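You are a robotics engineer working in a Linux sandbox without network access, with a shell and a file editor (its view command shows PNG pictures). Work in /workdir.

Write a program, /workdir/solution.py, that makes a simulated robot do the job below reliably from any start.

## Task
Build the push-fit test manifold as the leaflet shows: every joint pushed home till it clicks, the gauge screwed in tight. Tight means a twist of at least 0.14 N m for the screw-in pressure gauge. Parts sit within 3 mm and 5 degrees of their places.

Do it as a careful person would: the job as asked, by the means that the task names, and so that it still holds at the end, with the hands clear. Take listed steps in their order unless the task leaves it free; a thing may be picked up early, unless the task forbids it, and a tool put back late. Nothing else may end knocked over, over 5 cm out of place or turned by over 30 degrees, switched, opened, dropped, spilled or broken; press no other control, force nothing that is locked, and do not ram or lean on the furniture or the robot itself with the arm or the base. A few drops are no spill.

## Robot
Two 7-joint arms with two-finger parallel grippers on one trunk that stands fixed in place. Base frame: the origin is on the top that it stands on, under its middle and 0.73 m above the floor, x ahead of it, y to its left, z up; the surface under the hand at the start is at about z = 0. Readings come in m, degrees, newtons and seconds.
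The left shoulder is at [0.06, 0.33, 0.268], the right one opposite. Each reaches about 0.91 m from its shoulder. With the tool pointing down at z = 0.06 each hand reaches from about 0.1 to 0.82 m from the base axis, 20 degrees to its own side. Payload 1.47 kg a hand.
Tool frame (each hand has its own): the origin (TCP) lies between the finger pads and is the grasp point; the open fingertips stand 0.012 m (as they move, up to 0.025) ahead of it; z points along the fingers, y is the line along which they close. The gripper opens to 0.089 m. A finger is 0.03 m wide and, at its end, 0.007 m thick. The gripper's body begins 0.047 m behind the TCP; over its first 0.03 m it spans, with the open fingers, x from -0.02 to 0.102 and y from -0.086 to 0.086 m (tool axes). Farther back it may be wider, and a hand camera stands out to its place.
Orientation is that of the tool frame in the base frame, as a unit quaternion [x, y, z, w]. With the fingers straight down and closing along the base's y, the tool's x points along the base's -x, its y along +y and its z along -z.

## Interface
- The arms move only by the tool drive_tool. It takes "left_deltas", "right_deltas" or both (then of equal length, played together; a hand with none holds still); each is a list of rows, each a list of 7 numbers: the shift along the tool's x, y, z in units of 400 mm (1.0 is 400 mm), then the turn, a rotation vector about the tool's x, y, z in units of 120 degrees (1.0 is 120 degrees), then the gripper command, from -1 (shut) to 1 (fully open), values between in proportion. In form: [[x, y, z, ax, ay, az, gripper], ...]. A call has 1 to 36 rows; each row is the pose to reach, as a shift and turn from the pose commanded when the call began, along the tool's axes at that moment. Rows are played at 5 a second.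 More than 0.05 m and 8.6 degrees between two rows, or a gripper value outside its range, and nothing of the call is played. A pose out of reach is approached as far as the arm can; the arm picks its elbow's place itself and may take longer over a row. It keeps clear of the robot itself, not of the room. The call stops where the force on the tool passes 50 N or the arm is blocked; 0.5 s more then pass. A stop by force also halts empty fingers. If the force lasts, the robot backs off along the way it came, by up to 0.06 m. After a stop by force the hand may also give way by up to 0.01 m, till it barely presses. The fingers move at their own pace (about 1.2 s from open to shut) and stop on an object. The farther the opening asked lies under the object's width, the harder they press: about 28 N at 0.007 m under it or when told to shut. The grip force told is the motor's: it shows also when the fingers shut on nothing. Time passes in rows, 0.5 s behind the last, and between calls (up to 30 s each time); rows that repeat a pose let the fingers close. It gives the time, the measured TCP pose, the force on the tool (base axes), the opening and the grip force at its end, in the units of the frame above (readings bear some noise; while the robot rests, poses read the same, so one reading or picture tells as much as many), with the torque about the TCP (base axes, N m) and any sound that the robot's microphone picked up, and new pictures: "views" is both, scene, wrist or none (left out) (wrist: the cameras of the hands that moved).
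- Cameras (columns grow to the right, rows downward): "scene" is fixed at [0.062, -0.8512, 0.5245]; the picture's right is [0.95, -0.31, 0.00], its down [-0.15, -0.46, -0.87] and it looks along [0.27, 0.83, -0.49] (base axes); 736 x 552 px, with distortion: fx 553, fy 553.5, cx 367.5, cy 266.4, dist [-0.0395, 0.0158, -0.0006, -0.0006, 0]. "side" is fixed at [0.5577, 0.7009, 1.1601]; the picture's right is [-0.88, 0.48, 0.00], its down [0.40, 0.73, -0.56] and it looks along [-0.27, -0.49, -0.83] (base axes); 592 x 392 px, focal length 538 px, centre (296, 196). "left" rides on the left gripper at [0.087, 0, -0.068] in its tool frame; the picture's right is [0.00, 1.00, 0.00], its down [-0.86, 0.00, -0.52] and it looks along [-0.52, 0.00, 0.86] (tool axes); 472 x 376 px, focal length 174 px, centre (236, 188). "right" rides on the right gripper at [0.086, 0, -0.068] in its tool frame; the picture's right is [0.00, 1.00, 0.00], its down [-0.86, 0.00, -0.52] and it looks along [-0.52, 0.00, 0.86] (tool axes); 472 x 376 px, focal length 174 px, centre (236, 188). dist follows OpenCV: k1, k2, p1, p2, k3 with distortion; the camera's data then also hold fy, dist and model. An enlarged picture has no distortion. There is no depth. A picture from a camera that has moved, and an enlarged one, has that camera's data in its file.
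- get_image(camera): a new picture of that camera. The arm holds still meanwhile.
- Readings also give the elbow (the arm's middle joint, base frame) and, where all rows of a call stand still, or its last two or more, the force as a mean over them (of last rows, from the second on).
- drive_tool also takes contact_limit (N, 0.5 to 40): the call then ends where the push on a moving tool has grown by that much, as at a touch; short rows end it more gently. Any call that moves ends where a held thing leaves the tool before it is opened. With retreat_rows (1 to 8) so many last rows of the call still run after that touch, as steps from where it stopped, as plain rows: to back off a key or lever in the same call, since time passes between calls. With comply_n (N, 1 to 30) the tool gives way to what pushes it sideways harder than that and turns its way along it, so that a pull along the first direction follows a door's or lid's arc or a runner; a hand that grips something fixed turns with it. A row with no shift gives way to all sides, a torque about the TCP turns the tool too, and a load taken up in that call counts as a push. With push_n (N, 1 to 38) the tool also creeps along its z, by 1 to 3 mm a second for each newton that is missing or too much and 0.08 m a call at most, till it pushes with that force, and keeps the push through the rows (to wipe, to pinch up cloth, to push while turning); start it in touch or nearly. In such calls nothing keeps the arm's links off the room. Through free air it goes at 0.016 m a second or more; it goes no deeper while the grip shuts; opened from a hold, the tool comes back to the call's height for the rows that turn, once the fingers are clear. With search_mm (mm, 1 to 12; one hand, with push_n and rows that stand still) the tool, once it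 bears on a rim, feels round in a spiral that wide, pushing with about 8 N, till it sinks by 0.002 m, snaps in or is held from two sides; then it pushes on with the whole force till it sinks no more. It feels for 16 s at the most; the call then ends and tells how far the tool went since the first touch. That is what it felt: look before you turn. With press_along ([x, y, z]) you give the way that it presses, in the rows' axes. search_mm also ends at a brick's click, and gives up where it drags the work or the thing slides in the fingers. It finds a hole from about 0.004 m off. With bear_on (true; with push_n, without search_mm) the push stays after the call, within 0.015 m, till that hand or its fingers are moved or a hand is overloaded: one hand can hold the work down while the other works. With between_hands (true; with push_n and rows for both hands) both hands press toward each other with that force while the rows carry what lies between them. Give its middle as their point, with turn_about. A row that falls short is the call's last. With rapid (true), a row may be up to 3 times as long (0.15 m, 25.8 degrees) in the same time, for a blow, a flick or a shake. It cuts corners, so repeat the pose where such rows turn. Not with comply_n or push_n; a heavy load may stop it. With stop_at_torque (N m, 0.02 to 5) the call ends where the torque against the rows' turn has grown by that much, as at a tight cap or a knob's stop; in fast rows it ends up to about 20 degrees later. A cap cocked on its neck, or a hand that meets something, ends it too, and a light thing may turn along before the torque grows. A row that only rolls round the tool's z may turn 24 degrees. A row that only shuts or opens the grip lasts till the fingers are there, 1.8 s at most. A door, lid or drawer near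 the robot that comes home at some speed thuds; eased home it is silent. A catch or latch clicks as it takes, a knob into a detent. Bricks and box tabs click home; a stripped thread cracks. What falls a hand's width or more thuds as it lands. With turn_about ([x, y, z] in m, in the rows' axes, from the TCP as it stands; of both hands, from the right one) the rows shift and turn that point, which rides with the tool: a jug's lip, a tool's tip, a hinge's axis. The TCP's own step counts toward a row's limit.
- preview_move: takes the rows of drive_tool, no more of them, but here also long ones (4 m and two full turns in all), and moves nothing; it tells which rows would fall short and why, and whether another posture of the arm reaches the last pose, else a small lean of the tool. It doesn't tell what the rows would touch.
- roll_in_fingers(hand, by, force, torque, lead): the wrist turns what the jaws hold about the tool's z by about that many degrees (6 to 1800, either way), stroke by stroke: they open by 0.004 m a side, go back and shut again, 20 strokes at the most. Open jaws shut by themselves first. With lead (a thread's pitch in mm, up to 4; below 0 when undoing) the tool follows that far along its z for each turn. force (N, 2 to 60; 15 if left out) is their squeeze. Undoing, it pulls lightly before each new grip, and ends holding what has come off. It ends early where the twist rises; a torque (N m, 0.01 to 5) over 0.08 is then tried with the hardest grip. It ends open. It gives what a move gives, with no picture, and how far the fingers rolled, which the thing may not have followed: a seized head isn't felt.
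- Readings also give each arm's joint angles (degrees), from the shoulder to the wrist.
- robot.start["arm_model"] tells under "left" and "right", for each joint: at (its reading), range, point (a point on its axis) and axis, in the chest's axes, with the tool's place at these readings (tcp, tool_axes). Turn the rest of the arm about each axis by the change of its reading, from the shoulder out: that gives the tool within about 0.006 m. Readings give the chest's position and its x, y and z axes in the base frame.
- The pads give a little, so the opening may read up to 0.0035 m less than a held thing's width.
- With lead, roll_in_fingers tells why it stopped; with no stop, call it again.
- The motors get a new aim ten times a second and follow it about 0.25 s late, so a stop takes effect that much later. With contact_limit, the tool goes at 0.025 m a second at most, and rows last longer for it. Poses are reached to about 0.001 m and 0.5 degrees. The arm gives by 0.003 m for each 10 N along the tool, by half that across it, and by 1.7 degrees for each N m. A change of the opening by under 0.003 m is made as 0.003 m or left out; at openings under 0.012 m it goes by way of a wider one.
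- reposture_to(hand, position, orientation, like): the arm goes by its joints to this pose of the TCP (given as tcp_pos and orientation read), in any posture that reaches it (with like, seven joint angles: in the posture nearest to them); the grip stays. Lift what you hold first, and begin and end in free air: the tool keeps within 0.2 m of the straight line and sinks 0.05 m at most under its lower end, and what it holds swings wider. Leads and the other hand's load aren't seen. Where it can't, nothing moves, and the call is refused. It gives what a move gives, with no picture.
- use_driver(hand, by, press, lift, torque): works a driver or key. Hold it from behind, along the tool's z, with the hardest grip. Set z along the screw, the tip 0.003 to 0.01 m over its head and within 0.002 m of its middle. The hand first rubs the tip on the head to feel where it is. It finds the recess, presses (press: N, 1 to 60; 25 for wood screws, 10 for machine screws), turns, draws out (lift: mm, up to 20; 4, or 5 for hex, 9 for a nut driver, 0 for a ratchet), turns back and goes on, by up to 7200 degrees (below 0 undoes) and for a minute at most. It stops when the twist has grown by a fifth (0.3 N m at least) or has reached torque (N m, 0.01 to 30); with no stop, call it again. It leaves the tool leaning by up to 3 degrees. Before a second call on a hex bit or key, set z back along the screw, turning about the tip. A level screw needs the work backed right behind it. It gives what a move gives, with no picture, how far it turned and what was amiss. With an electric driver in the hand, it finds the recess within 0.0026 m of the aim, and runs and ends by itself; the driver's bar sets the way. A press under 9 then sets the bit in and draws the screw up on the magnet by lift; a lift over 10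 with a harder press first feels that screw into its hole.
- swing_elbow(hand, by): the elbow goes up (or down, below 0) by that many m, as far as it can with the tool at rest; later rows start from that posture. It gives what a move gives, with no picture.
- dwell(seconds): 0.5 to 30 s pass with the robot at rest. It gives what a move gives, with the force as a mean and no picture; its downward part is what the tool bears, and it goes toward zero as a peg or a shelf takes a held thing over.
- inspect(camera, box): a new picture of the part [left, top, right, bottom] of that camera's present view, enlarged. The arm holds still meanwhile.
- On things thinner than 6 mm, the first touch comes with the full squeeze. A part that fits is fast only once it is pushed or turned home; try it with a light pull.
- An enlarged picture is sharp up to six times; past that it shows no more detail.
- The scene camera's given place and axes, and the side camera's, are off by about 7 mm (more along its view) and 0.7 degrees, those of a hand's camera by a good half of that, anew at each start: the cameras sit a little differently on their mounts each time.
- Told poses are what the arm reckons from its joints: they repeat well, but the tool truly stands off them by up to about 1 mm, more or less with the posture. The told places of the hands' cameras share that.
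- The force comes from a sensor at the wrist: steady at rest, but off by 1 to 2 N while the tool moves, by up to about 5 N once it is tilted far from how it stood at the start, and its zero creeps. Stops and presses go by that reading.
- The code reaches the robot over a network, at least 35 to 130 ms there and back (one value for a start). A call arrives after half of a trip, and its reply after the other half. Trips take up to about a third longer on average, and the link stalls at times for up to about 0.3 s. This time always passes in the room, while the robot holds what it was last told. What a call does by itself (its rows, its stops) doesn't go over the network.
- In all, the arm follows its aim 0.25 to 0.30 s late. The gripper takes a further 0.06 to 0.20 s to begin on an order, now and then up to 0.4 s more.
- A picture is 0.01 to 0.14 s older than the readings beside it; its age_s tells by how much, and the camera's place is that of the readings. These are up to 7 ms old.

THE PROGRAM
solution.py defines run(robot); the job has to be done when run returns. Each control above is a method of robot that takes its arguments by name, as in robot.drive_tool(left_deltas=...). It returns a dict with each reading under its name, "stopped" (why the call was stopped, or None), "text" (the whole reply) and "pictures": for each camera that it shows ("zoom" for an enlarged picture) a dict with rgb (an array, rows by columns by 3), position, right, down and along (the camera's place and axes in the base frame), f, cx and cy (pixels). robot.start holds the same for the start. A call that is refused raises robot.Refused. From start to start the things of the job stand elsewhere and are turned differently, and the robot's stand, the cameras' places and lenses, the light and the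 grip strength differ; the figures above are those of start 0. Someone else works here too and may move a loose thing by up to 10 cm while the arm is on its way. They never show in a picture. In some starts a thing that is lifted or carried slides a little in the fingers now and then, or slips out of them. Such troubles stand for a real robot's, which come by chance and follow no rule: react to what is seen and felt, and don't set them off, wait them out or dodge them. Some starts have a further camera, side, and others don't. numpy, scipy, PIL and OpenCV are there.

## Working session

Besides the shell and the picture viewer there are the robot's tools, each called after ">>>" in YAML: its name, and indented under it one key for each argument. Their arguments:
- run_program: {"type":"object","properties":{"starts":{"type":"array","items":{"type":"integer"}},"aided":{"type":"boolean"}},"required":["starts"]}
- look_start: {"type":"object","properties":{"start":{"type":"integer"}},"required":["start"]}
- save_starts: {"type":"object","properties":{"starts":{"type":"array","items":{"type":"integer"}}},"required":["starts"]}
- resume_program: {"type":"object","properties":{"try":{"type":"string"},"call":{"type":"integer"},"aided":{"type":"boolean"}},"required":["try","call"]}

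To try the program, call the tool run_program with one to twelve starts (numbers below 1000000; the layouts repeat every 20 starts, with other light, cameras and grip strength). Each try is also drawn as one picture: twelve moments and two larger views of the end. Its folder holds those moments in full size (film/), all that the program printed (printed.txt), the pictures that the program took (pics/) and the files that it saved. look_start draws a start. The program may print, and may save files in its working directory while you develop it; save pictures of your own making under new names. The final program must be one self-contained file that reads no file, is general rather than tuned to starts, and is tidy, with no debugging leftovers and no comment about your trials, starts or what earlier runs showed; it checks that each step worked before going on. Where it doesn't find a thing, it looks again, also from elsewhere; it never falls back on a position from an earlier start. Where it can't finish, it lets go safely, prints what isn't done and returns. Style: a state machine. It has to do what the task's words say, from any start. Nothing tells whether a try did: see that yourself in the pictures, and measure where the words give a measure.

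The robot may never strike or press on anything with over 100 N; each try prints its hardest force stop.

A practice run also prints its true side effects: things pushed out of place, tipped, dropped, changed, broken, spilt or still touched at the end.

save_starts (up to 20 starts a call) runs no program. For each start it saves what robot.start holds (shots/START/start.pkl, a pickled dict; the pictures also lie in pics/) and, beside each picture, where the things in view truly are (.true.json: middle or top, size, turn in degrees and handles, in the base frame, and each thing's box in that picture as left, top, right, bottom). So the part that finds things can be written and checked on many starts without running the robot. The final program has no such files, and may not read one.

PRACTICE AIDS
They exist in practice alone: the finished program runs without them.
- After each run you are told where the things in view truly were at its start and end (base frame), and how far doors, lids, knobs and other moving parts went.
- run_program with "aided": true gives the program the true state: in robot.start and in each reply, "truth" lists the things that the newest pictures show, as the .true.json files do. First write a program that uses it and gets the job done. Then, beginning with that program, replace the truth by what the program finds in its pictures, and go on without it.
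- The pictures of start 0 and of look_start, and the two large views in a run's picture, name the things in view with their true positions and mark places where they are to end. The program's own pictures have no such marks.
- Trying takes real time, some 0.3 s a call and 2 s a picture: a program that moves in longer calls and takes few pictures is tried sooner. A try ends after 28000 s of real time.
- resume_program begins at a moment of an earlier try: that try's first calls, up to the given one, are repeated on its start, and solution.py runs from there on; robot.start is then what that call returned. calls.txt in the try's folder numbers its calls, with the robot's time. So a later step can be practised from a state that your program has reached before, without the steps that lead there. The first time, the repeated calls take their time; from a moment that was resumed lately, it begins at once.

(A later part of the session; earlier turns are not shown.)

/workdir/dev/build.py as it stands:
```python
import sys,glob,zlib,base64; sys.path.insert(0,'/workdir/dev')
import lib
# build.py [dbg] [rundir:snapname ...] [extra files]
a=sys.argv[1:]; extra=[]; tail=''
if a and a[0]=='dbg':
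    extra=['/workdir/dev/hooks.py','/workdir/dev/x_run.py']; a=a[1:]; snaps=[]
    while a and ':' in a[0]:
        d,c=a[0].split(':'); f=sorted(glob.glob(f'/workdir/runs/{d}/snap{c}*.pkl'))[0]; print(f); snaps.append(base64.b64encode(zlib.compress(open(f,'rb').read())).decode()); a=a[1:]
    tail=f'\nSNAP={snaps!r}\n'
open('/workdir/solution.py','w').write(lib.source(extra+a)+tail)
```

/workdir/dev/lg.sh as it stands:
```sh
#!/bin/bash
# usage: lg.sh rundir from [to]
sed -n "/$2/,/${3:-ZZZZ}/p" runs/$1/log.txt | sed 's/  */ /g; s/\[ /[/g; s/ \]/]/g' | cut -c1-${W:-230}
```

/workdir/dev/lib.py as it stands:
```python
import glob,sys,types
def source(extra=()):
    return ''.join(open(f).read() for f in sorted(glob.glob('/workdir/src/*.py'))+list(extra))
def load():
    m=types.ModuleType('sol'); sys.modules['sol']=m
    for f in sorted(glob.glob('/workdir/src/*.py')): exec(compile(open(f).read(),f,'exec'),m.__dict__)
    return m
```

```bash
cd /workdir && grep -n "^==\|^!!\|pop\|fit .* green" runs/043_start268/log.txt | cut -c1-150 | head -60; W=170 dev/lg.sh 043_start268 "== push stop end" "== finish" | head -40
```

```text
1:== approach green pipe call 123
7:   fit 1 green pipe support 0.80 moved [-0.3  0.3 -0.2] [ 0.   0.1 -2.1] at [264.6 385.6   3.9] lean 0.3
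9:== grip green pipe call 129 pitch -15 [-6.  0. 68.] cost 1.00 right
11:   fit 2 green pipe support 0.77 moved [0.1 0.2 0.3] [ 0.   0.  -1.3] at [264.6 385.8   4.2] lean 0.3
12:   fit 2 green pipe support 0.78 moved [0.1 0.2 0.3] [ 0.   0.  -1.3] at [264.6 385.8   4.2] lean 0.3
20:   fit 3 green pipe support 0.70 moved [ -0.1   0.4 -33.8] [-0.3 -0.1  0. ] at [269.5 369.4  67.4] lean 0.6
21:== carry green pipe call 137
26:   fit 4 green pipe support 0.73 moved [ 1.3 -0.6 -1.4] [-0.1 -0.3 -0. ] at [266.4 -46.8  85.4] lean 0.6
29:== align green pipe call 143
33:   fit 6 green pipe support 0.81 moved [ 0.4 -0.2  1.5] [0.3 0.9 0. ] at [266.8 -47.   86.8] lean 0.4
35:   fit 6 green pipe support 0.74 moved [ 0.4 -0.2  1.5] [0.3 0.9 0. ] at [266.8 -47.   86.8] lean 0.4
41:   fit 8 green pipe support 0.83 moved [0.1 0.  0.1] [-0.  -0.1 -0. ] at [265.  -45.5  80.5] lean 0.2
43:   fit 8 green pipe support 0.77 moved [0.1 0.  0.1] [-0.  -0.1 -0. ] at [265.  -45.5  80.5] lean 0.2
44:== seat green pipe call 148
49:== push green pipe call 150
62:== release green pipe call 156
65:== check green pipe call 158
66:== next_step green pipe call 158
67:== search gauge fitting call 158
68:== approach gauge fitting call 158
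80:== grip gauge fitting call 164 pitch -75 [-16.   0.  14.] cost 1.18 right
92:== carry gauge fitting call 172
100:== align gauge fitting call 178
123:== seat gauge fitting call 186
128:== push gauge fitting call 188
141:== release gauge fitting call 194
144:== check gauge fitting call 196
145:== next_step gauge fitting call 196
146:== search gauge call 196
147:== approach gauge call 196
158:== grip gauge call 201 pitch 0 [-0.  0. 36.] cost 0.47 left
170:== carry gauge call 209
177:== align gauge call 214
192:== seat gauge call 219
197:== screw gauge call 221
202:== release gauge call 225
205:== check gauge call 227
206:== next_step gauge call 227
207:== search relief valve call 227
208:== approach relief valve call 227
219:== grip relief valve call 232 pitch -45 [-17.   0.  17.] cost 1.27 left
231:== carry relief valve call 240
240:== align relief valve call 247
241:   fit 37 green pipe support 0.82 moved [ 0.6  2.1 -0.7] [0. 0. 0.] at [265.2 -44.   51.3] lean 0.0
242:   fit 37 green pipe support 0.82 moved [ 0.6  2.1 -0.7] [0. 0. 0.] at [265.2 -44.   51.3] lean 0.0
249:   fit 39 green pipe support 0.81 moved [ 0.5  2.2 -0.4] [0. 0. 0.] at [265.2 -43.9  51.6] lean 0.0
250:   fit 39 green pipe support 0.83 moved [ 0.5  2.2 -0.4] [0. 0. 0.] at [265.2 -43.9  51.6] lean 0.0
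255:== seat relief valve call 252
260:== push relief valve call 254
271:== release relief valve call 259
274:== check relief valve call 261
275:== next_step relief valve call 261
276:== search shut-off valve call 261
277:== approach shut-off valve call 261
299:== grip shut-off valve call 272 pitch -90 [-16.   0.  40.] cost 2.70 left
311:== carry shut-off valve call 280
321:== align shut-off valve call 288
344:== seat shut-off valve call 296
349:== push shut-off valve call 298
356:== release shut-off valve call 301
== push stop end call 409
410 drive l 6 {'contact_limit': 15} t 793.7 [265.1 143.2 232.6] F [0.5 1.1 7.8] T [0.01 0.11 -0.01] w 0.0253 28.0 
 end-mouth [0.6 -1.1 -15.] aimed [0. 0. -20.] lean 0.3
411 drive l 1 t 794.5 [265.8 143.3 231.9] F [-0.6 0. 10.9] T [0. 0.09 0.] w 0.0253 28.0 
 end-mouth [1.3 -1.1 -15.7] aimed [-0. 0.1 -22.] lean 0.4
412 drive l 1 t 795.4 [265.8 142.9 231.5] F [-0.4 1.2 13.2] T [0.01 0.1 0.] w 0.0253 28.0 
 end-mouth [1.4 -1.5 -16.1] aimed [-0.2 0.1 -24.] lean 0.4
413 drive l 1 t 796.2 [266.2 142.3 231.1] F [-1. 1.5 16.5] T [0.07 0.14 0.] w 0.0253 27.4 
 end-mouth [1.8 -2.1 -16.5] aimed [-0.4 0.2 -26.] lean 0.5
414 drive l 1 t 797.0 [266.3 142.3 230.9] F [-1. 1.4 18.4] T [0.08 0.19 0.] w 0.0253 27.8 
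 end-mouth [1.9 -2.1 -16.7] aimed [-0.6 0.4 -28.] lean 0.5
415 drive l 1 t 797.8 [266.5 142.1 230.7] F [-0.3 1.4 21.6] T [0.09 0.21 -0.01] w 0.0253 27.6 
 end-mouth [2.1 -2.3 -16.9] aimed [-0.9 0.6 -30.] lean 0.6
416 drive l 1 t 798.7 [265.8 142.8 225.6] F [-1.1 1. 16.9] T [0.04 0.12 0.] w 0.0253 27.9 ['heard: snap']
 end-mouth [1.4 -1.6 -22.] aimed [-1. 0.7 -32.] lean 0.5
417 drive l 3 t 799.9 [264.7 144. 226.2] F [0.9 -0.2 -0.2] T [-0.09 0.06 -0.01] w 0.0253 27.6 
 end-mouth [0.1 -0.3 -21.4] aimed [0. 0. -22.] lean 0.1
== release stop end call 417
418 drive l 1 t 801.1 [264.6 144.1 225.9] F [0.6 0.4 -0.7] T [-0.06 0.08 -0.01] w 0.0381 0.1 
419 drive l 4 t 802.6 [264.5 144.5 276.] F [0.5 0. -0.8] T [0. 0.06 -0.01] w 0.0385 0.1 
== check stop end call 419
== next_step stop end call 419
== check shut-off valve call 419
420 repos l 0 t 805.5 [219.3 520. 430.4] F [0.3 0. -0.5] T [0.01 0.05 -0.01] w 0.0381 0.0 [-44 -30 1 109 -7 112 150] 
421 drive l 1 t 806.3 [220.4 520.4 430.3] F [0.4 0.1 -1.1] T [-0.01 0.09 -0.01] w 0.0381 0.1 
422 repos r 0 t 809.6 [454.8 -152.7 525.3] F [0. -0.9 -0.1] T [0.13 -0.02 0.01] w 0.0469 0.1 [33 4 0 63 -14 113 -65] 
423 repos r 0 t 811.2 [247.4 144. 294.8] F [0.7 -0.3 0.8] T [0.06 0.11 0.01] w 0.0469 0.0 [68 3 6 104 -14 70 -102] 
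424 drive r 1 t 812.1 [247.6 144.1 294.3] F [0.5 -0.6 -0.1] T [0.09 0.05 0.02] w 0.0469 0.1 
 fit 81 shut-off valve support 0.72 moved [0.2 0. 0.9] [0.3 -0.6 0.6] at [264.2 144. 107.9] lean 0.7
 fit 81 blue pipe support 0.85 moved [0. 0. 0.] [0. 0. 0.] at [264.8 143.9 52.] lean 0.0
== next_step shut-off valve call 425
== finish shut-off valve call 425
```

```bash
cd /workdir && rm -rf /tmp/src_043 && cp -r src /tmp/src_043 && python dev/build.py dbg && df -h /workdir | tail -1
```

```text
/dev/vda        252G   14G   68G  18% /
```

>>> run_program:
  starts: [280,281,283,285,286,287,289,290]

```text
start 280: the program ran to its end; ended at 908 s after 469 calls; force stops 0; side effects: none; picture: runs/044_start280/film.png
truly, at the start (base frame, m): red-taped copper pipe middle [0.345, 0.385, 0.07], turned -90.0 degrees; blue-taped copper pipe middle [0.345, 0.325, 0.043], turned -90.0 degrees; green-taped copper pipe middle [0.265, 0.385, 0.055], turned -90.0 degrees; push-fit gauge fitting middle [0.376, -0.017, 0.013], turned -160.0 degrees; screw-in pressure gauge middle [0.425, -0.101, 0.022], turned -178.0 degrees; push-fit relief valve middle [0.221, -0.437, 0.012], turned -83.0 degrees; push-fit shut-off valve middle [0.388, -0.221, 0.016], turned 93.0 degrees; yellow-taped copper pipe middle [0.384, 0.142, 0.008], turned -45.0 degrees; push-fit stop end middle [0.091, -0.231, 0.016], turned -59.0 degrees; leaflet middle [0.551, 0.174, 0.133], turned -84.0 degrees
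truly, at the end (base frame, m): red-taped copper pipe middle [0.265, 0.05, 0.117], turned -90.0 degrees; blue-taped copper pipe middle [0.265, 0.145, 0.09], turned -51.0 degrees; green-taped copper pipe middle [0.265, -0.045, 0.102], turned -28.0 degrees; push-fit gauge fitting middle [0.265, 0.05, 0.183], turned 45.0 degrees; screw-in pressure gauge middle [0.265, 0.05, 0.214], turned -140.0 degrees; push-fit relief valve middle [0.265, -0.045, 0.166], turned -37.0 degrees; push-fit shut-off valve middle [0.26, 0.145, 0.144], turned -90.0 degrees; yellow-taped copper pipe middle [0.265, 0.145, 0.191], turned -165.0 degrees; push-fit stop end middle [0.265, 0.145, 0.216], turned -86.0 degrees
grip: the yellow pipe has moved
approach: the yellow pipe is no longer where it was
The manifold is built.
clock 907.9 cpu 186

start 281: the program ran to its end; ended at 740 s after 399 calls; force stops 0; side effects: none; picture: runs/044_start281/film.png
truly, at the start (base frame, m): red-taped copper pipe middle [0.395, 0.335, 0.07], turned -90.0 degrees; blue-taped copper pipe middle [0.395, 0.275, 0.043], turned -90.0 degrees; green-taped copper pipe middle [0.315, 0.335, 0.055], turned -90.0 degrees; push-fit gauge fitting middle [0.387, -0.06, 0.013], turned 164.0 degrees; screw-in pressure gauge middle [0.375, 0.019, 0.022], turned -140.0 degrees; push-fit relief valve middle [0.222, -0.113, 0.012], turned -163.0 degrees; push-fit shut-off valve middle [0.239, -0.395, 0.011], turned -160.0 degrees; yellow-taped copper pipe middle [0.428, 0.401, 0.008], turned 100.0 degrees; push-fit stop end middle [0.439, -0.145, 0.016], turned -35.0 degrees; leaflet middle [0.624, 0.0, 0.133], turned -90.0 degrees
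truly, at the end (base frame, m): red-taped copper pipe middle [0.315, 0.0, 0.117], turned -90.0 degrees; blue-taped copper pipe middle [0.315, 0.095, 0.09], turned -30.0 degrees; green-taped copper pipe middle [0.315, -0.095, 0.102], turned -51.0 degrees; push-fit gauge fitting middle [0.315, 0.0, 0.183], turned 45.0 degrees; screw-in pressure gauge middle [0.315, 0.0, 0.214], turned -134.0 degrees; push-fit relief valve middle [0.315, -0.095, 0.166], turned 22.0 degrees; push-fit shut-off valve middle [0.31, 0.095, 0.144], turned -89.0 degrees; yellow-taped copper pipe middle [0.316, 0.094, 0.191], turned 45.0 degrees; push-fit stop end middle [0.316, 0.094, 0.216], turned -33.0 degrees
The manifold is built.
clock 739.5 cpu 141

start 283: the program ran to its end; ended at 934 s after 490 calls; force stops 0; side effects: none; picture: runs/044_start283/film.png
truly, at the start (base frame, m): red-taped copper pipe middle [0.295, 0.335, 0.07], turned -90.0 degrees; blue-taped copper pipe middle [0.295, 0.275, 0.043], turned -90.0 degrees; green-taped copper pipe middle [0.215, 0.335, 0.055], turned -90.0 degrees; push-fit gauge fitting middle [0.159, -0.278, 0.013], turned 168.0 degrees; screw-in pressure gauge middle [0.348, -0.11, 0.022], turned 70.0 degrees; push-fit relief valve middle [0.138, -0.065, 0.012], turned 152.0 degrees; push-fit shut-off valve middle [0.207, -0.378, 0.016], turned -113.0 degrees; yellow-taped copper pipe middle [0.209, 0.415, 0.008], turned -63.0 degrees; push-fit stop end middle [0.277, -0.108, 0.016], turned 163.0 degrees; leaflet middle [0.524, 0.0, 0.133], turned -90.0 degrees
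truly, at the end (base frame, m): red-taped copper pipe middle [0.215, 0.0, 0.117], turned -15.0 degrees; blue-taped copper pipe middle [0.215, 0.095, 0.09], turned -133.0 degrees; green-taped copper pipe middle [0.215, -0.095, 0.102], turned -19.0 degrees; push-fit gauge fitting middle [0.215, 0.0, 0.183], turned 150.0 degrees; screw-in pressure gauge middle [0.215, 0.0, 0.214], turned 108.0 degrees; push-fit relief valve middle [0.215, -0.095, 0.166], turned -67.0 degrees; push-fit shut-off valve middle [0.21, 0.095, 0.144], turned -90.0 degrees; yellow-taped copper pipe middle [0.215, 0.095, 0.191], turned 2.0 degrees; push-fit stop end middle [0.215, 0.095, 0.216], turned 110.0 degrees
grip: the lift was stopped
The manifold is built.
clock 934.4 cpu 220

start 285: the program ran to its end; ended at 819 s after 425 calls; force stops 0; side effects: none; picture: runs/044_start285/film.png
truly, at the start (base frame, m): red-taped copper pipe middle [0.395, 0.335, 0.07], turned -90.0 degrees; blue-taped copper pipe middle [0.395, 0.275, 0.043], turned -90.0 degrees; green-taped copper pipe middle [0.315, 0.335, 0.055], turned -90.0 degrees; push-fit gauge fitting middle [0.228, -0.463, 0.013], turned -123.0 degrees; screw-in pressure gauge middle [0.516, -0.377, 0.022], turned -139.0 degrees; push-fit relief valve middle [0.476, -0.07, 0.012], turned -16.0 degrees; push-fit shut-off valve middle [0.197, -0.111, 0.011], turned -143.0 degrees; yellow-taped copper pipe middle [0.24, 0.135, 0.008], turned -144.0 degrees; push-fit stop end middle [0.404, 0.034, 0.016], turned -173.0 degrees; leaflet middle [0.628, -0.031, 0.133], turned -90.0 degrees
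truly, at the end (base frame, m): red-taped copper pipe middle [0.315, 0.0, 0.117], turned -151.0 degrees; blue-taped copper pipe middle [0.315, 0.095, 0.09], turned -49.0 degrees; green-taped copper pipe middle [0.315, -0.095, 0.102], turned -46.0 degrees; push-fit gauge fitting middle [0.315, 0.0, 0.183], turned -30.0 degrees; screw-in pressure gauge middle [0.315, 0.0, 0.214], turned -25.0 degrees; push-fit relief valve middle [0.315, -0.095, 0.166], turned -23.0 degrees; push-fit shut-off valve middle [0.31, 0.095, 0.144], turned -90.0 degrees; yellow-taped copper pipe middle [0.315, 0.095, 0.191], turned 0.0 degrees; push-fit stop end middle [0.316, 0.095, 0.216], turned 140.0 degrees
The manifold is built.
clock 819.0 cpu 160

start 286: the program ran to its end; ended at 841 s after 452 calls; force stops 0; side effects: none; picture: runs/044_start286/film.png
truly, at the start (base frame, m): red-taped copper pipe middle [0.295, 0.335, 0.07], turned -90.0 degrees; blue-taped copper pipe middle [0.295, 0.275, 0.043], turned -90.0 degrees; green-taped copper pipe middle [0.215, 0.335, 0.055], turned -90.0 degrees; push-fit gauge fitting middle [0.289, -0.522, 0.013], turned -167.0 degrees; screw-in pressure gauge middle [0.344, -0.23, 0.022], turned 67.0 degrees; push-fit relief valve middle [0.277, -0.183, 0.013], turned 96.0 degrees; push-fit shut-off valve middle [0.292, 0.029, 0.011], turned -150.0 degrees; yellow-taped copper pipe middle [0.147, 0.009, 0.008], turned -3.0 degrees; push-fit stop end middle [0.06, -0.207, 0.016], turned -133.0 degrees; leaflet middle [0.523, 0.047, 0.133], turned -88.0 degrees
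truly, at the end (base frame, m): red-taped copper pipe middle [0.215, 0.0, 0.117], turned -31.0 degrees; blue-taped copper pipe middle [0.215, 0.095, 0.09], turned -47.0 degrees; green-taped copper pipe middle [0.215, -0.095, 0.102], turned -18.0 degrees; push-fit gauge fitting middle [0.215, 0.0, 0.183], turned -29.0 degrees; screw-in pressure gauge middle [0.215, 0.0, 0.214], turned 120.0 degrees; push-fit relief valve middle [0.215, -0.095, 0.166], turned -20.0 degrees; push-fit shut-off valve middle [0.21, 0.095, 0.144], turned -90.0 degrees; yellow-taped copper pipe middle [0.215, 0.094, 0.191], turned -90.0 degrees; push-fit stop end middle [0.216, 0.094, 0.216], turned 164.0 degrees
grip: the yellow pipe has moved
The manifold is built.
clock 840.8 cpu 183

start 287: the program ran to its end; ended at 830 s after 433 calls; force stops 0; side effects: none; picture: runs/044_start287/film.png
truly, at the start (base frame, m): red-taped copper pipe middle [0.345, 0.285, 0.07], turned -90.0 degrees; blue-taped copper pipe middle [0.345, 0.225, 0.043], turned -90.0 degrees; green-taped copper pipe middle [0.265, 0.285, 0.055], turned -90.0 degrees; push-fit gauge fitting middle [0.411, -0.532, 0.013], turned -95.0 degrees; screw-in pressure gauge middle [0.467, -0.315, 0.022], turned 73.0 degrees; push-fit relief valve middle [0.377, -0.203, 0.012], turned -166.0 degrees; push-fit shut-off valve middle [0.213, -0.277, 0.015], turned 90.0 degrees; yellow-taped copper pipe middle [0.365, -0.079, 0.008], turned -32.0 degrees; push-fit stop end middle [0.188, -0.376, 0.016], turned -48.0 degrees; leaflet middle [0.578, -0.001, 0.133], turned -91.0 degrees
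truly, at the end (base frame, m): red-taped copper pipe middle [0.265, -0.05, 0.117], turned -53.0 degrees; blue-taped copper pipe middle [0.265, 0.045, 0.09], turned -133.0 degrees; green-taped copper pipe middle [0.265, -0.145, 0.102], turned -46.0 degrees; push-fit gauge fitting middle [0.265, -0.05, 0.183], turned -119.0 degrees; screw-in pressure gauge middle [0.265, -0.05, 0.214], turned 171.0 degrees; push-fit relief valve middle [0.265, -0.145, 0.166], turned 22.0 degrees; push-fit shut-off valve middle [0.26, 0.045, 0.144], turned -88.0 degrees; yellow-taped copper pipe middle [0.266, 0.044, 0.191], turned 42.0 degrees; push-fit stop end middle [0.266, 0.044, 0.216], turned -62.0 degrees
grip: the gauge fitting has moved
approach: the gauge fitting is no longer where it was
The manifold is built.
clock 829.5 cpu 191

start 289: the program ran to its end; ended at 859 s after 452 calls; force stops 0; side effects: none; picture: runs/044_start289/film.png
truly, at the start (base frame, m): red-taped copper pipe middle [0.395, 0.335, 0.07], turned -90.0 degrees; blue-taped copper pipe middle [0.395, 0.275, 0.043], turned -90.0 degrees; green-taped copper pipe middle [0.315, 0.335, 0.055], turned -90.0 degrees; push-fit gauge fitting middle [0.154, -0.234, 0.013], turned -41.0 degrees; screw-in pressure gauge middle [0.167, -0.343, 0.022], turned 169.0 degrees; push-fit relief valve middle [0.457, -0.266, 0.015], turned 12.0 degrees; push-fit shut-off valve middle [0.482, -0.198, 0.011], turned -40.0 degrees; yellow-taped copper pipe middle [0.435, 0.41, 0.008], turned 119.0 degrees; push-fit stop end middle [0.157, -0.064, 0.016], turned 12.0 degrees; leaflet middle [0.583, 0.094, 0.133], turned -85.0 degrees
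truly, at the end (base frame, m): red-taped copper pipe middle [0.315, 0.0, 0.117], turned -152.0 degrees; blue-taped copper pipe middle [0.315, 0.095, 0.09], turned -29.0 degrees; green-taped copper pipe middle [0.315, -0.095, 0.102], turned -44.0 degrees; push-fit relief valve middle [0.315, -0.095, 0.166], turned -30.0 degrees; push-fit shut-off valve middle [0.31, 0.095, 0.144], turned -89.0 degrees; yellow-taped copper pipe middle [0.315, 0.095, 0.191], turned -15.0 degrees; push-fit stop end middle [0.316, 0.095, 0.216], turned 27.0 degrees
carry: the left arm was stopped on its way: stopped (left hand): the held thing left the tool; the commanded pose is now the measured one
The manifold is built.
clock 858.8 cpu 175

start 290: the program ran to its end; ended at 882 s after 520 calls; force stops 0; side effects: none; picture: runs/044_start290/film.png
truly, at the start (base frame, m): red-taped copper pipe middle [0.395, 0.435, 0.07], turned -90.0 degrees; blue-taped copper pipe middle [0.395, 0.375, 0.043], turned -90.0 degrees; green-taped copper pipe middle [0.315, 0.435, 0.055], turned -90.0 degrees; push-fit gauge fitting middle [0.486, -0.173, 0.013], turned 118.0 degrees; screw-in pressure gauge middle [0.216, -0.097, 0.022], turned 29.0 degrees; push-fit relief valve middle [0.569, -0.244, 0.012], turned -109.0 degrees; push-fit shut-off valve middle [0.363, -0.359, 0.014], turned -30.0 degrees; yellow-taped copper pipe middle [0.214, 0.415, 0.008], turned 153.0 degrees; push-fit stop end middle [0.342, -0.229, 0.021], turned -101.0 degrees; leaflet middle [0.565, 0.209, 0.133], turned -79.0 degrees
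truly, at the end (base frame, m): red-taped copper pipe middle [0.315, 0.1, 0.117], turned 151.0 degrees; blue-taped copper pipe middle [0.315, 0.195, 0.09], turned -163.0 degrees; green-taped copper pipe middle [0.315, 0.005, 0.102], turned -91.0 degrees; push-fit gauge fitting middle [0.315, 0.1, 0.183], turned -14.0 degrees; screw-in pressure gauge middle [0.54, -0.121, 0.025], turned 120.0 degrees; push-fit relief valve middle [0.569, -0.244, 0.012], turned -109.0 degrees; push-fit shut-off valve middle [0.358, 0.554, 0.011], turned -120.0 degrees; yellow-taped copper pipe middle [0.517, 0.54, 0.008], turned 179.0 degrees; push-fit stop end middle [0.342, -0.229, 0.021], turned -101.0 degrees
grip: the gauge has moved
approach: the gauge is no longer where it was
Not done: gauge, relief valve, shut-off valve, yellow pipe, stop end
clock 881.8 cpu 296
```

```bash
cd /workdir && grep -n "^==\|^!!\|pin_down\|resembl" runs/044_start290/log.txt | cut -c1-170 | sed -n '/search gauge call/,$p' | head -90; cat runs/044_start290/printed.txt
```

```text
417:== search gauge call 239
418:== approach gauge call 239
425:   resemblance 0.52 approach
427:   resemblance 0.52 approach
429:   resemblance -1.38 approach
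433:   resemblance 0.54 approach
435:   resemblance 0.53 approach
437:   resemblance -1.40 approach
438:== grip gauge call 248 pitch 0 [-0.  0. 36.] cost 0.15 left
442:   resemblance -0.86 grip
443:!! setback the gauge has moved
444:== recover gauge call 250
447:== search gauge call 252
448:== approach gauge call 252
452:   resemblance -0.87 approach
454:   resemblance -0.87 approach
456:   resemblance -0.95 approach
457:!! setback the gauge is no longer where it was
458:== recover gauge call 255
460:== search gauge call 256
471:   pin_down gauge [200.   0.  22.] True [204.7  -2.8  21.7] [-0.01  0.   -1.  ]
472:== approach gauge call 270
481:   resemblance 0.04 approach
483:   resemblance -0.52 approach
487:   resemblance 0.05 approach
489:   resemblance -0.51 approach
490:== grip gauge call 281 pitch 135 [7. 0. 7.] cost 6.56 left
494:   resemblance -0.07 grip
502:== set_down gauge call 289
515:   resemblance 0.30 set_down
517:   resemblance -0.83 set_down
518:== approach gauge call 300
526:   resemblance -0.10 approach
528:   resemblance -0.73 approach
529:== grip gauge call 307 pitch 75 [11.  0. 35.] cost 5.07 right
533:   resemblance -0.01 grip
541:== set_down gauge call 315
553:   resemblance -0.08 set_down
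555:   resemblance -0.76 set_down
556:== approach gauge call 325
560:   resemblance -0.10 approach
562:   resemblance -0.75 approach
563:== grip gauge call 328 pitch 75 [11.  0. 35.] cost 4.55 right
567:   resemblance -0.09 grip
575:== set_down gauge call 336
587:   resemblance -0.12 set_down
589:   resemblance -0.72 set_down
590:== approach gauge call 346
594:   resemblance -0.08 approach
596:   resemblance -0.75 approach
597:== grip gauge call 349 pitch 75 [11.  0. 35.] cost 4.55 right
601:   resemblance -0.18 grip
609:== set_down gauge call 357
621:   resemblance -0.13 set_down
623:   resemblance -0.71 set_down
624:== approach gauge call 367
628:   resemblance -0.09 approach
630:   resemblance -0.75 approach
631:== grip gauge call 370 pitch 75 [11.  0. 35.] cost 4.55 right
635:   resemblance -0.09 grip
643:== set_down gauge call 378
655:   resemblance -0.16 set_down
657:   resemblance -0.68 set_down
658:== approach gauge call 388
662:   resemblance -0.12 approach
664:   resemblance -0.72 approach
665:== grip gauge call 391 pitch 75 [11.  0. 35.] cost 4.55 right
669:   resemblance -0.07 grip
677:== set_down gauge call 399
689:   resemblance -0.06 set_down
691:   resemblance -0.79 set_down
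692:== approach gauge call 409
696:   resemblance -0.09 approach
698:   resemblance -0.74 approach
699:== grip gauge call 412 pitch 75 [11.  0. 35.] cost 4.55 right
703:   resemblance -0.12 grip
711:== set_down gauge call 420
723:   resemblance -0.06 set_down
725:   resemblance -0.78 set_down
726:== approach gauge call 430
730:   resemblance -0.08 approach
732:   resemblance -0.76 approach
733:== grip gauge call 433 pitch 75 [11.  0. 35.] cost 4.55 right
737:   resemblance -0.07 grip
745:== set_down gauge call 441
757:   resemblance -0.09 set_down
759:   resemblance -0.73 set_down
760:== approach gauge call 451
764:   resemblance -0.13 approach
766:   resemblance -0.72 approach
grip: the gauge has moved
approach: the gauge is no longer where it was
Not done: gauge, relief valve, shut-off valve, yellow pipe, stop end
clock 881.8 cpu 296
```

View /workdir/runs/044_start290/film.png

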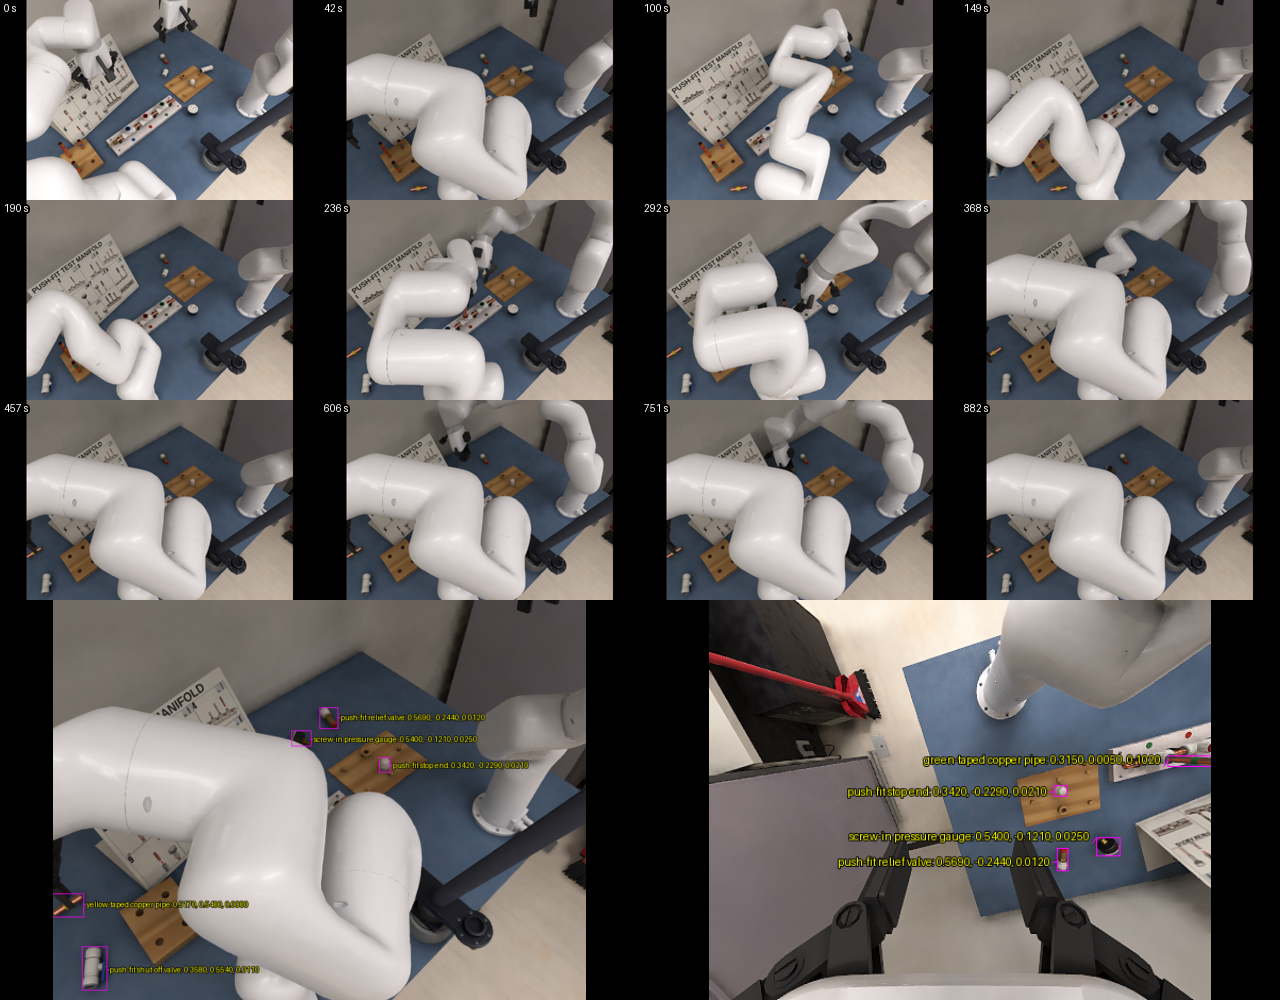

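View /workdir/runs/044_start289/film.png

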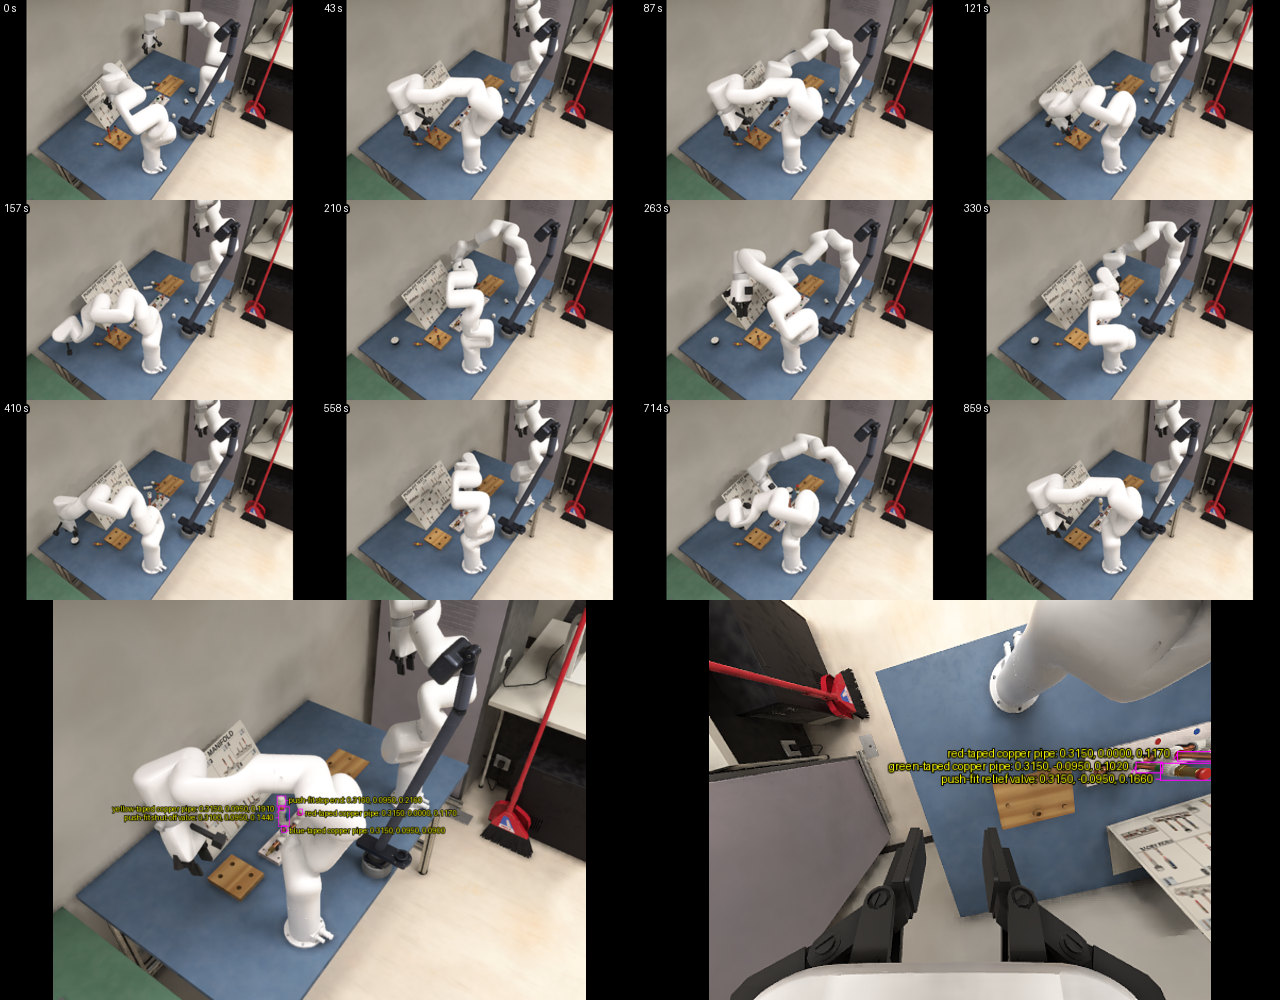

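```bash
cd /workdir && W=170 dev/lg.sh 044_start290 "== search gauge call 256" "== set_down gauge call 336" | cut -c1-170 | grep -v "drive\|repos" | head -80; ls runs/044_start290/fit0[4-9]* | head -60 | xargs -n1 basename | tr '\n' ' '
```

```text
== search gauge call 256
 pin_down gauge [200. 0. 22.] True [204.7 -2.8 21.7] [-0.01 0. -1.]
== approach gauge call 270
 fit 73 gauge support 0.71 moved [-0.2 -0.7 0.1] [-0.1 -0.1 2.] at [205.1 -5.6 43.4] lean 179.7
 resemblance 0.04 approach
 fit 74 gauge support 0.33 moved [-0.2 2.3 -0.2] [0. 0. -0.4] at [206.4 -10. -0.2] lean 0.3
 resemblance -0.52 approach
 fit 75 gauge support 0.72 moved [-0.2 -2. 0.3] [-0.1 -0.1 1.5] at [205.3 -5.3 43.4] lean 179.8
 resemblance 0.05 approach
 fit 76 gauge support 0.34 moved [-0.7 0.6 -0.1] [-0. -0. 0.4] at [207.6 -11.4 -0.1] lean 0.2
 resemblance -0.51 approach
== grip gauge call 281 pitch 135 [7. 0. 7.] cost 6.56 left
 fit 77 gauge support 0.70 moved [-0.2 0.6 -0.3] [-0. -0.1 0.3] at [205.2 -4.7 42.8] lean 179.9
 fit 77 gauge support 0.69 moved [-0.2 0.6 -0.3] [-0. -0.1 0.3] at [205.2 -4.7 42.8] lean 179.9
 resemblance -0.07 grip
 in_tool [-8.8 0.1 0.6] [0.713 0. 0.701]
 fit 78 gauge support 0.74 moved [-0.2 0.1 -0.4] [-0.5 -0.1 0.] at [216.5 -48.2 123.] lean 179.6
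== set_down gauge call 289
 in_tool [-10.1 -0.7 -0.6] [0.714 0. 0.7]
 fit 79 gauge support 0.72 moved [-1.9 -0.2 0.] [0. -0. -0.] at [482.3 -156.3 106.1] lean 89.9
 fit 80 gauge support 0.72 moved [0.9 0.7 0.2] [-0. 0.4 -0.3] at [520. -129.8 24.3] lean 90.2
 resemblance 0.30 set_down
 fit 81 gauge support 0.31 moved [2. 0.1 1.7] [2.2 -3.9 -3.] at [557.6 -109.3 25.8] lean 94.3
 resemblance -0.83 set_down
== approach gauge call 300
 fit 82 gauge support 0.65 moved [0.3 -0.6 -0.2] [0.3 -0.5 0.3] at [521. -129.2 24.] lean 89.6
 resemblance -0.10 approach
 fit 83 gauge support 0.25 moved [0.5 -0. 1.9] [2.5 -4.2 -0.8] at [562.3 -105.6 26.4] lean 95.3
 resemblance -0.73 approach
== grip gauge call 307 pitch 75 [11. 0. 35.] cost 5.07 right
 fit 84 gauge support 0.67 moved [0. 0.1 0.4] [0.1 -0. -0.1] at [521. -129.2 24.3] lean 89.5
 fit 84 gauge support 0.65 moved [0. 0.1 0.4] [0.1 -0. -0.1] at [521. -129.2 24.3] lean 89.5
 resemblance -0.01 grip
 in_tool [-30.5 -0. 19.4] [0.964 -0. -0.264]
 fit 85 gauge support 0.63 moved [0. 0. -0.2] [0.1 -0.2 0.] at [534.5 -120.8 121.2] lean 89.4
== set_down gauge call 315
 in_tool [-29.9 -0.2 20.2] [0.963 -0. -0.271]
 fit 86 gauge support 0.55 moved [0.3 0.3 -0.9] [0.2 -0.3 0.] at [536. -121.6 122.1] lean 89.5
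 fit 87 gauge support 0.65 moved [-0.6 -0.3 0.] [0. -0. 0.3] at [520.8 -130.4 23.8] lean 89.5
 resemblance -0.08 set_down
 fit 88 gauge support 0.24 moved [0.3 -0. 1.7] [2.3 -3.8 -0.7] at [562. -106.8 26.3] lean 95.0
 resemblance -0.76 set_down
== approach gauge call 325
 fit 89 gauge support 0.65 moved [-0.2 -0.1 0.] [-0. 0.1 0.1] at [520.8 -130.3 23.8] lean 89.5
 resemblance -0.10 approach
 fit 90 gauge support 0.23 moved [-0.3 0.2 0.1] [0.1 -0.2 0.8] at [561.4 -106.3 24.6] lean 90.6
 resemblance -0.75 approach
== grip gauge call 328 pitch 75 [11. 0. 35.] cost 4.55 right
 fit 91 gauge support 0.66 moved [0.2 0.1 0.4] [0. -0. -0.1] at [521.1 -130.2 24.3] lean 89.5
 fit 91 gauge support 0.64 moved [0.2 0.1 0.4] [0. -0. -0.1] at [521.1 -130.2 24.3] lean 89.5
 resemblance -0.09 grip
 in_tool [-30.6 0.4 19.8] [0.964 -0. -0.266]
 fit 92 gauge support 0.64 moved [0.2 -0.4 -0.2] [0.2 -0.3 0.] at [535. -122.2 121.1] lean 89.2
== set_down gauge call 336
fit040a.jpg fit040b.jpg fit041a.jpg fit041b.jpg fit042a.jpg fit043a.jpg fit043b.jpg fit044a.jpg fit045a.jpg fit046a.jpg fit046b.jpg fit047a.jpg fit047b.jpg fit048a.jpg fit048b.jpg fit049a.jpg fit049b.jpg fit050a.jpg fit051a.jpg fit052a.jpg fit053a.jpg fit054a.jpg fit055a.jpg fit056a.jpg fit056b.jpg fit057a.jpg fit058a.jpg fit059a.jpg fit059b.jpg fit060a.jpg fit060b.jpg fit061a.jpg fit061b.jpg fit062a.jpg fit062b.jpg fit063a.jpg fit064a.jpg fit065a.jpg fit066a.jpg fit067a.jpg fit068a.jpg fit069a.jpg fit069b.jpg fit070a.jpg fit071a.jpg fit072a.jpg fit073a.jpg fit074a.jpg fit075a.jpg fit076a.jpg fit077a.jpg fit077b.jpg fit078a.jpg fit079a.jpg fit080a.jpg fit081a.jpg fit082a.jpg fit083a.jpg fit084a.jpg fit084b.jpg 
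```

```bash
cd /workdir && sed -n 150,316p src/50_bench.py
```

```text
                   for half in ((0, 180) if name == 'board' else (0,))]
        score, pose = best(match(view, body, guesses, known, 0.015, 0.002))
        if score < LIKELY:
            return False
        body.pose = pose
        fit([(view, body)], [Unknown(body, 'pose', (8, 8, 0), (0, 0, 3), pose)], known, (5, 2.5, 1.2))
        return True

    def stances(self, part, place, any_way):
        """The ways the part may rest with its middle over the place: those it is laid out in, or any."""
        floor, levered, stands = self.floor(place), has_lever(part), part.name in ('gauge', 'stop end')
        poses = []
        if stands or any_way:
            poses += [part.about_middle((*place[:2], floor + part.length / 2), turn('z', heading) @ turn('x', flip))
                      for flip in (0, 180)[:1 + any_way] for heading in range(0, 360, 20 if levered else 360)]
        if any_way or not stands:
            rolls = (-69, 69, -115, 115, 180)[:5 if any_way else 2] if levered else (0,)
            poses += [part.about_middle((*place[:2], floor + part.radius), lying(heading) @ turn('z', roll))
                      for heading in range(0, 360, 10) for roll in rolls]
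        return poses

    def staged_stances(self, part, place):
        """The ways to set the part down on purpose."""
        poses = [shift(*place[:2])] if part.name in ('gauge', 'stop end', 'gauge fitting') else []
        return poses + [part.about_middle((*place[:2], part.radius), lying(heading)) for heading in range(0, 360, 30)]

    def sunk(self, pose):
        """How much of a part at the pose is hidden in a hole of the rack."""
        return max(0, self.floor(pose[:3, 3]) - pose[2, 3]) if pose[2, 2] > 0.9 else 0

    def likeness(self, part, view, guesses, window, grain):
        """(score, pose) of the best guess for the part."""
        part.sunk = self.sunk(guesses[0])
        return best(match(view, part, guesses, self.known(part), window, grain))

    def resemblance(self, part, view):
        """The match score of the part just where it is believed to be."""
        return self.likeness(part, view, [part.pose], 0.001, 0.0007)[0]

    def sightings(self, part, view, any_way):
        """(score, pose, view) for each place in the view that may show the part."""
        rack, found = self.fixtures['rack'], []
        if is_pipe(part):
            for hole in RACK_HOLES:
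                pose = shift(*(rack.pose @ spot(*hole, RACK_FLOOR))[:3, 3])
                if view.shows(pose[:3, 3]):
                    found.append(self.likeness(part, view, [pose], 0.004, 0.0007) + (view,))
            if not any_way and part.name != 'yellow pipe':
                return found
        window = 0.03 if part.length < 0.08 else 0.05
        for colour, least_area in cues(part):
            for place in list(filter(self.on_table, blobs(view, colour, self.known(part), least_area, 0.02)))[:8]:
                found.append(self.likeness(part, view, self.stances(part, place, any_way), window, 0.0012) + (view,))
        return [sighting for sighting in found if self.on_table(sighting[1][:3, 3])]

    def find_part(self, part, views):
        """Searches the views for the loose part, resting as it is laid out, and fits it."""
        fitted, sightings = [(0, None, 0)], [each for view in views for each in self.sightings(part, view, False)]
        for score, pose, view in ranked(sightings)[:4]:
            if score > (LIKELY if is_pipe(part) else FAINT):
                _, part.pose = self.likeness(part, view, [pose], 0.002, 0.0007)
                support = self.settle(part, view)
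                fitted += [(score + support, part.pose, part.sunk)] * (support > 0.5 and score + support > 0.8)
        _, part.pose, part.sunk = best(fitted)
        if part.pose is not None and any(larger.pose is None for larger in self.lookalikes(part)):
            self.lose(part)

    def lookalikes(self, part):
        return [larger for larger in self.loose() if larger.name in LOOKALIKES.get(part.name, ())]

    def identify(self, part, views, place):
        """Pins the part down near the place, unless what shows there is a larger part, which may have been moved."""
        taken = []
        for larger in self.lookalikes(part):
            before = larger.pose, larger.sunk
            if self.pin_down(larger, views, place):
                taken += larger.placed_solids()
            else:
                larger.pose, larger.sunk = before
        if self.pin_down(part, views, place) and gap(taken, part.middle()[None], 0.5 * part.radius) < 0:
            part.pose = None

    def crossed_guesses(self, part, views, place):
        """Likely poses near the place, in any attitude: where the lines of sight to its likeness in each view cross."""
        eyes, known, middle = np.array([view.pose[:3, 3] for view in views]), self.known(part), part.length / 2 * UP
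        guesses = [part.about_middle(place, axes @ turn('z', roll))
                   for axes in directions(220) for roll in range(0, 360, 72 if has_lever(part) else 360)]
        part.sunk, found = 0, []
        for window, grain, spread in ((0.04, 0.0015, 7), (0.008, 0.0009, 0)):
            found = []
            for results in zip(*(match(view, part, guesses, known, window, grain) for view in views)):
                scores, poses = zip(*results)
                place, miss = triangulate(eyes, np.array([carry(pose, middle) for pose in poses]))
                found.append((np.mean(scores) - 30 * miss, part.about_middle(place, frame(axes=poses[0][:3, :3]))))
            guesses = [pose @ shift(*middle) @ turn(axis, angle) @ shift(*-middle) for _, pose in ranked(found)[:8]
                       for axis, angle in (('z', 0), ('x', spread), ('x', -spread), ('y', spread), ('y', -spread),
                                           ('z', 24), ('z', -24))]
        return [pose for _, pose in ranked(found)[:12:2]]

    def pin_down(self, part, views, place):
        """Finds the part near the place in views from two sides, however it has come to rest."""
        fitted, told = [], [view.told for view in views]
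        resting = [self.likeness(part, view, self.stances(part, place, True), 0.02, 0.0009)[1] for view in views]
        for part.pose in resting + self.crossed_guesses(part, views, place):
            part.sunk = self.sunk(part.pose)
            unknowns = [Unknown(part, 'pose', 4, (6, 6, 25), part.pose @ shift(z=part.length / 2))]
            unknowns += [Unknown(view, 'told', 0.7, 0.1, view.told) for view in views]
            support = np.mean(fit([(view, part) for view in views], unknowns, self.known(part), (2.5, 1.2, 0.6, 0.3)))
            rating = support + np.mean([self.resemblance(part, view) for view in views])
            for view, pose in zip(views, told):     # the views ought to agree without much change to their places
                rating -= 30 * max(0, np.linalg.norm((view.told - pose)[:3, 3]) - 0.001)
                view.told = pose
            fitted.append((rating, support, part.pose, part.sunk))
        rating, support, part.pose, part.sunk = best(fitted)
        if self.ground(part) < -0.02 or part.middle()[2] < 0 or rating < 0.6 or support < 0.45:
            part.pose = None
        return part.pose is not None

    def confirm(self, part, view, leniency=0.0):
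        """Looks for the part close to where it is believed to be, and fits it anew. Says whether it is there."""
        def rated(guesses, window, bonus):
            _, pose = self.likeness(part, view, guesses, window, 0.0009)
            _, part.pose = self.likeness(part, view, [pose], 0.002, 0.0007)
            support = self.settle(part, view)
            toppled = abs(abs(part.pose[2, 2]) - upright) > 0.5     # seen aslant, standing and lying look alike
            return support + self.resemblance(part, view) + bonus - 0.25 * toppled, support, part.pose, part.sunk

        upright, roughly_known = abs(part.pose[2, 2]), part.name not in self.last_seen and part.sunk < 0.01
        stances = self.stances(part, part.middle(), True)
        fitted = [rated([part.pose], 0.006, 0.05)] + ([rated(stances, 0.014, 0)] if roughly_known else [])
        rating, support, part.pose, part.sunk = best(fitted)
        if part.sunk < 0.01:
            rating, support, part.pose, part.sunk = best([best(fitted), rated([part.reversed()], 0.002, 0.02)])
        if support < 0.45 - leniency or rating < 0.4 - 3 * leniency:
            self.lose(part)
        return part.pose is not None

    def lose(self, part):
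        self.last_seen[part.name], part.pose = part.middle() * (1, 1, 0), None

    def loose(self):
        return [self.parts[name] for name in SEARCH_ORDER if name not in self.mounted]

    def missing(self):
        return [part for part in self.loose() if part.pose is None]

    def ground(self, part):
        """Lets a part that seems to hover or sink in a little rest on its floor. Gives how far it hovered."""
        corners = carry(part.pose, np.vstack([piece.corners[::3] for piece in part.pieces]))
        hover = min(corner[2] - self.floor(corner) for corner in corners[np.argsort(corners[:, 2])[:40]])
        part.pose = lifted(part.pose, -hover * (abs(hover) < 0.004))
        return hover

    def settle(self, part, *views):
        """Fits a resting part to the views. Gives the share of its outline that the first bears out."""
        middle, axis = part.middle(), part.pose[:3, 2]
        floors = [self.floor(part.point(share * part.length)) for share in (0.5, 0, 1)]
        even = floors[0] == max(floors) and abs(middle[2] - floors[0] - part.radius) < 0.003
        if even and is_pipe(part):
            part.pose = part.about_middle(middle, lying(bearing(axis)))
        self.ground(part)
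        if abs(axis[2]) > 0.7:
            unknown = Unknown(part, 'pose', (4, 4, 0.3), (0.2, 0.2, 15), shift(*middle))
        else:
            tilt, anchor = 6 if not even else 0.2 if is_pipe(part) else 3, shift(*middle) @ lying(bearing(axis))
            unknown = Unknown(part, 'pose', (0.2 if even else 2, 4, 4), (8, tilt, 20), anchor)
        return fit([(view, part) for view in views], [unknown], self.known(), (2, 1, 0.5, 0.3))[0]
```

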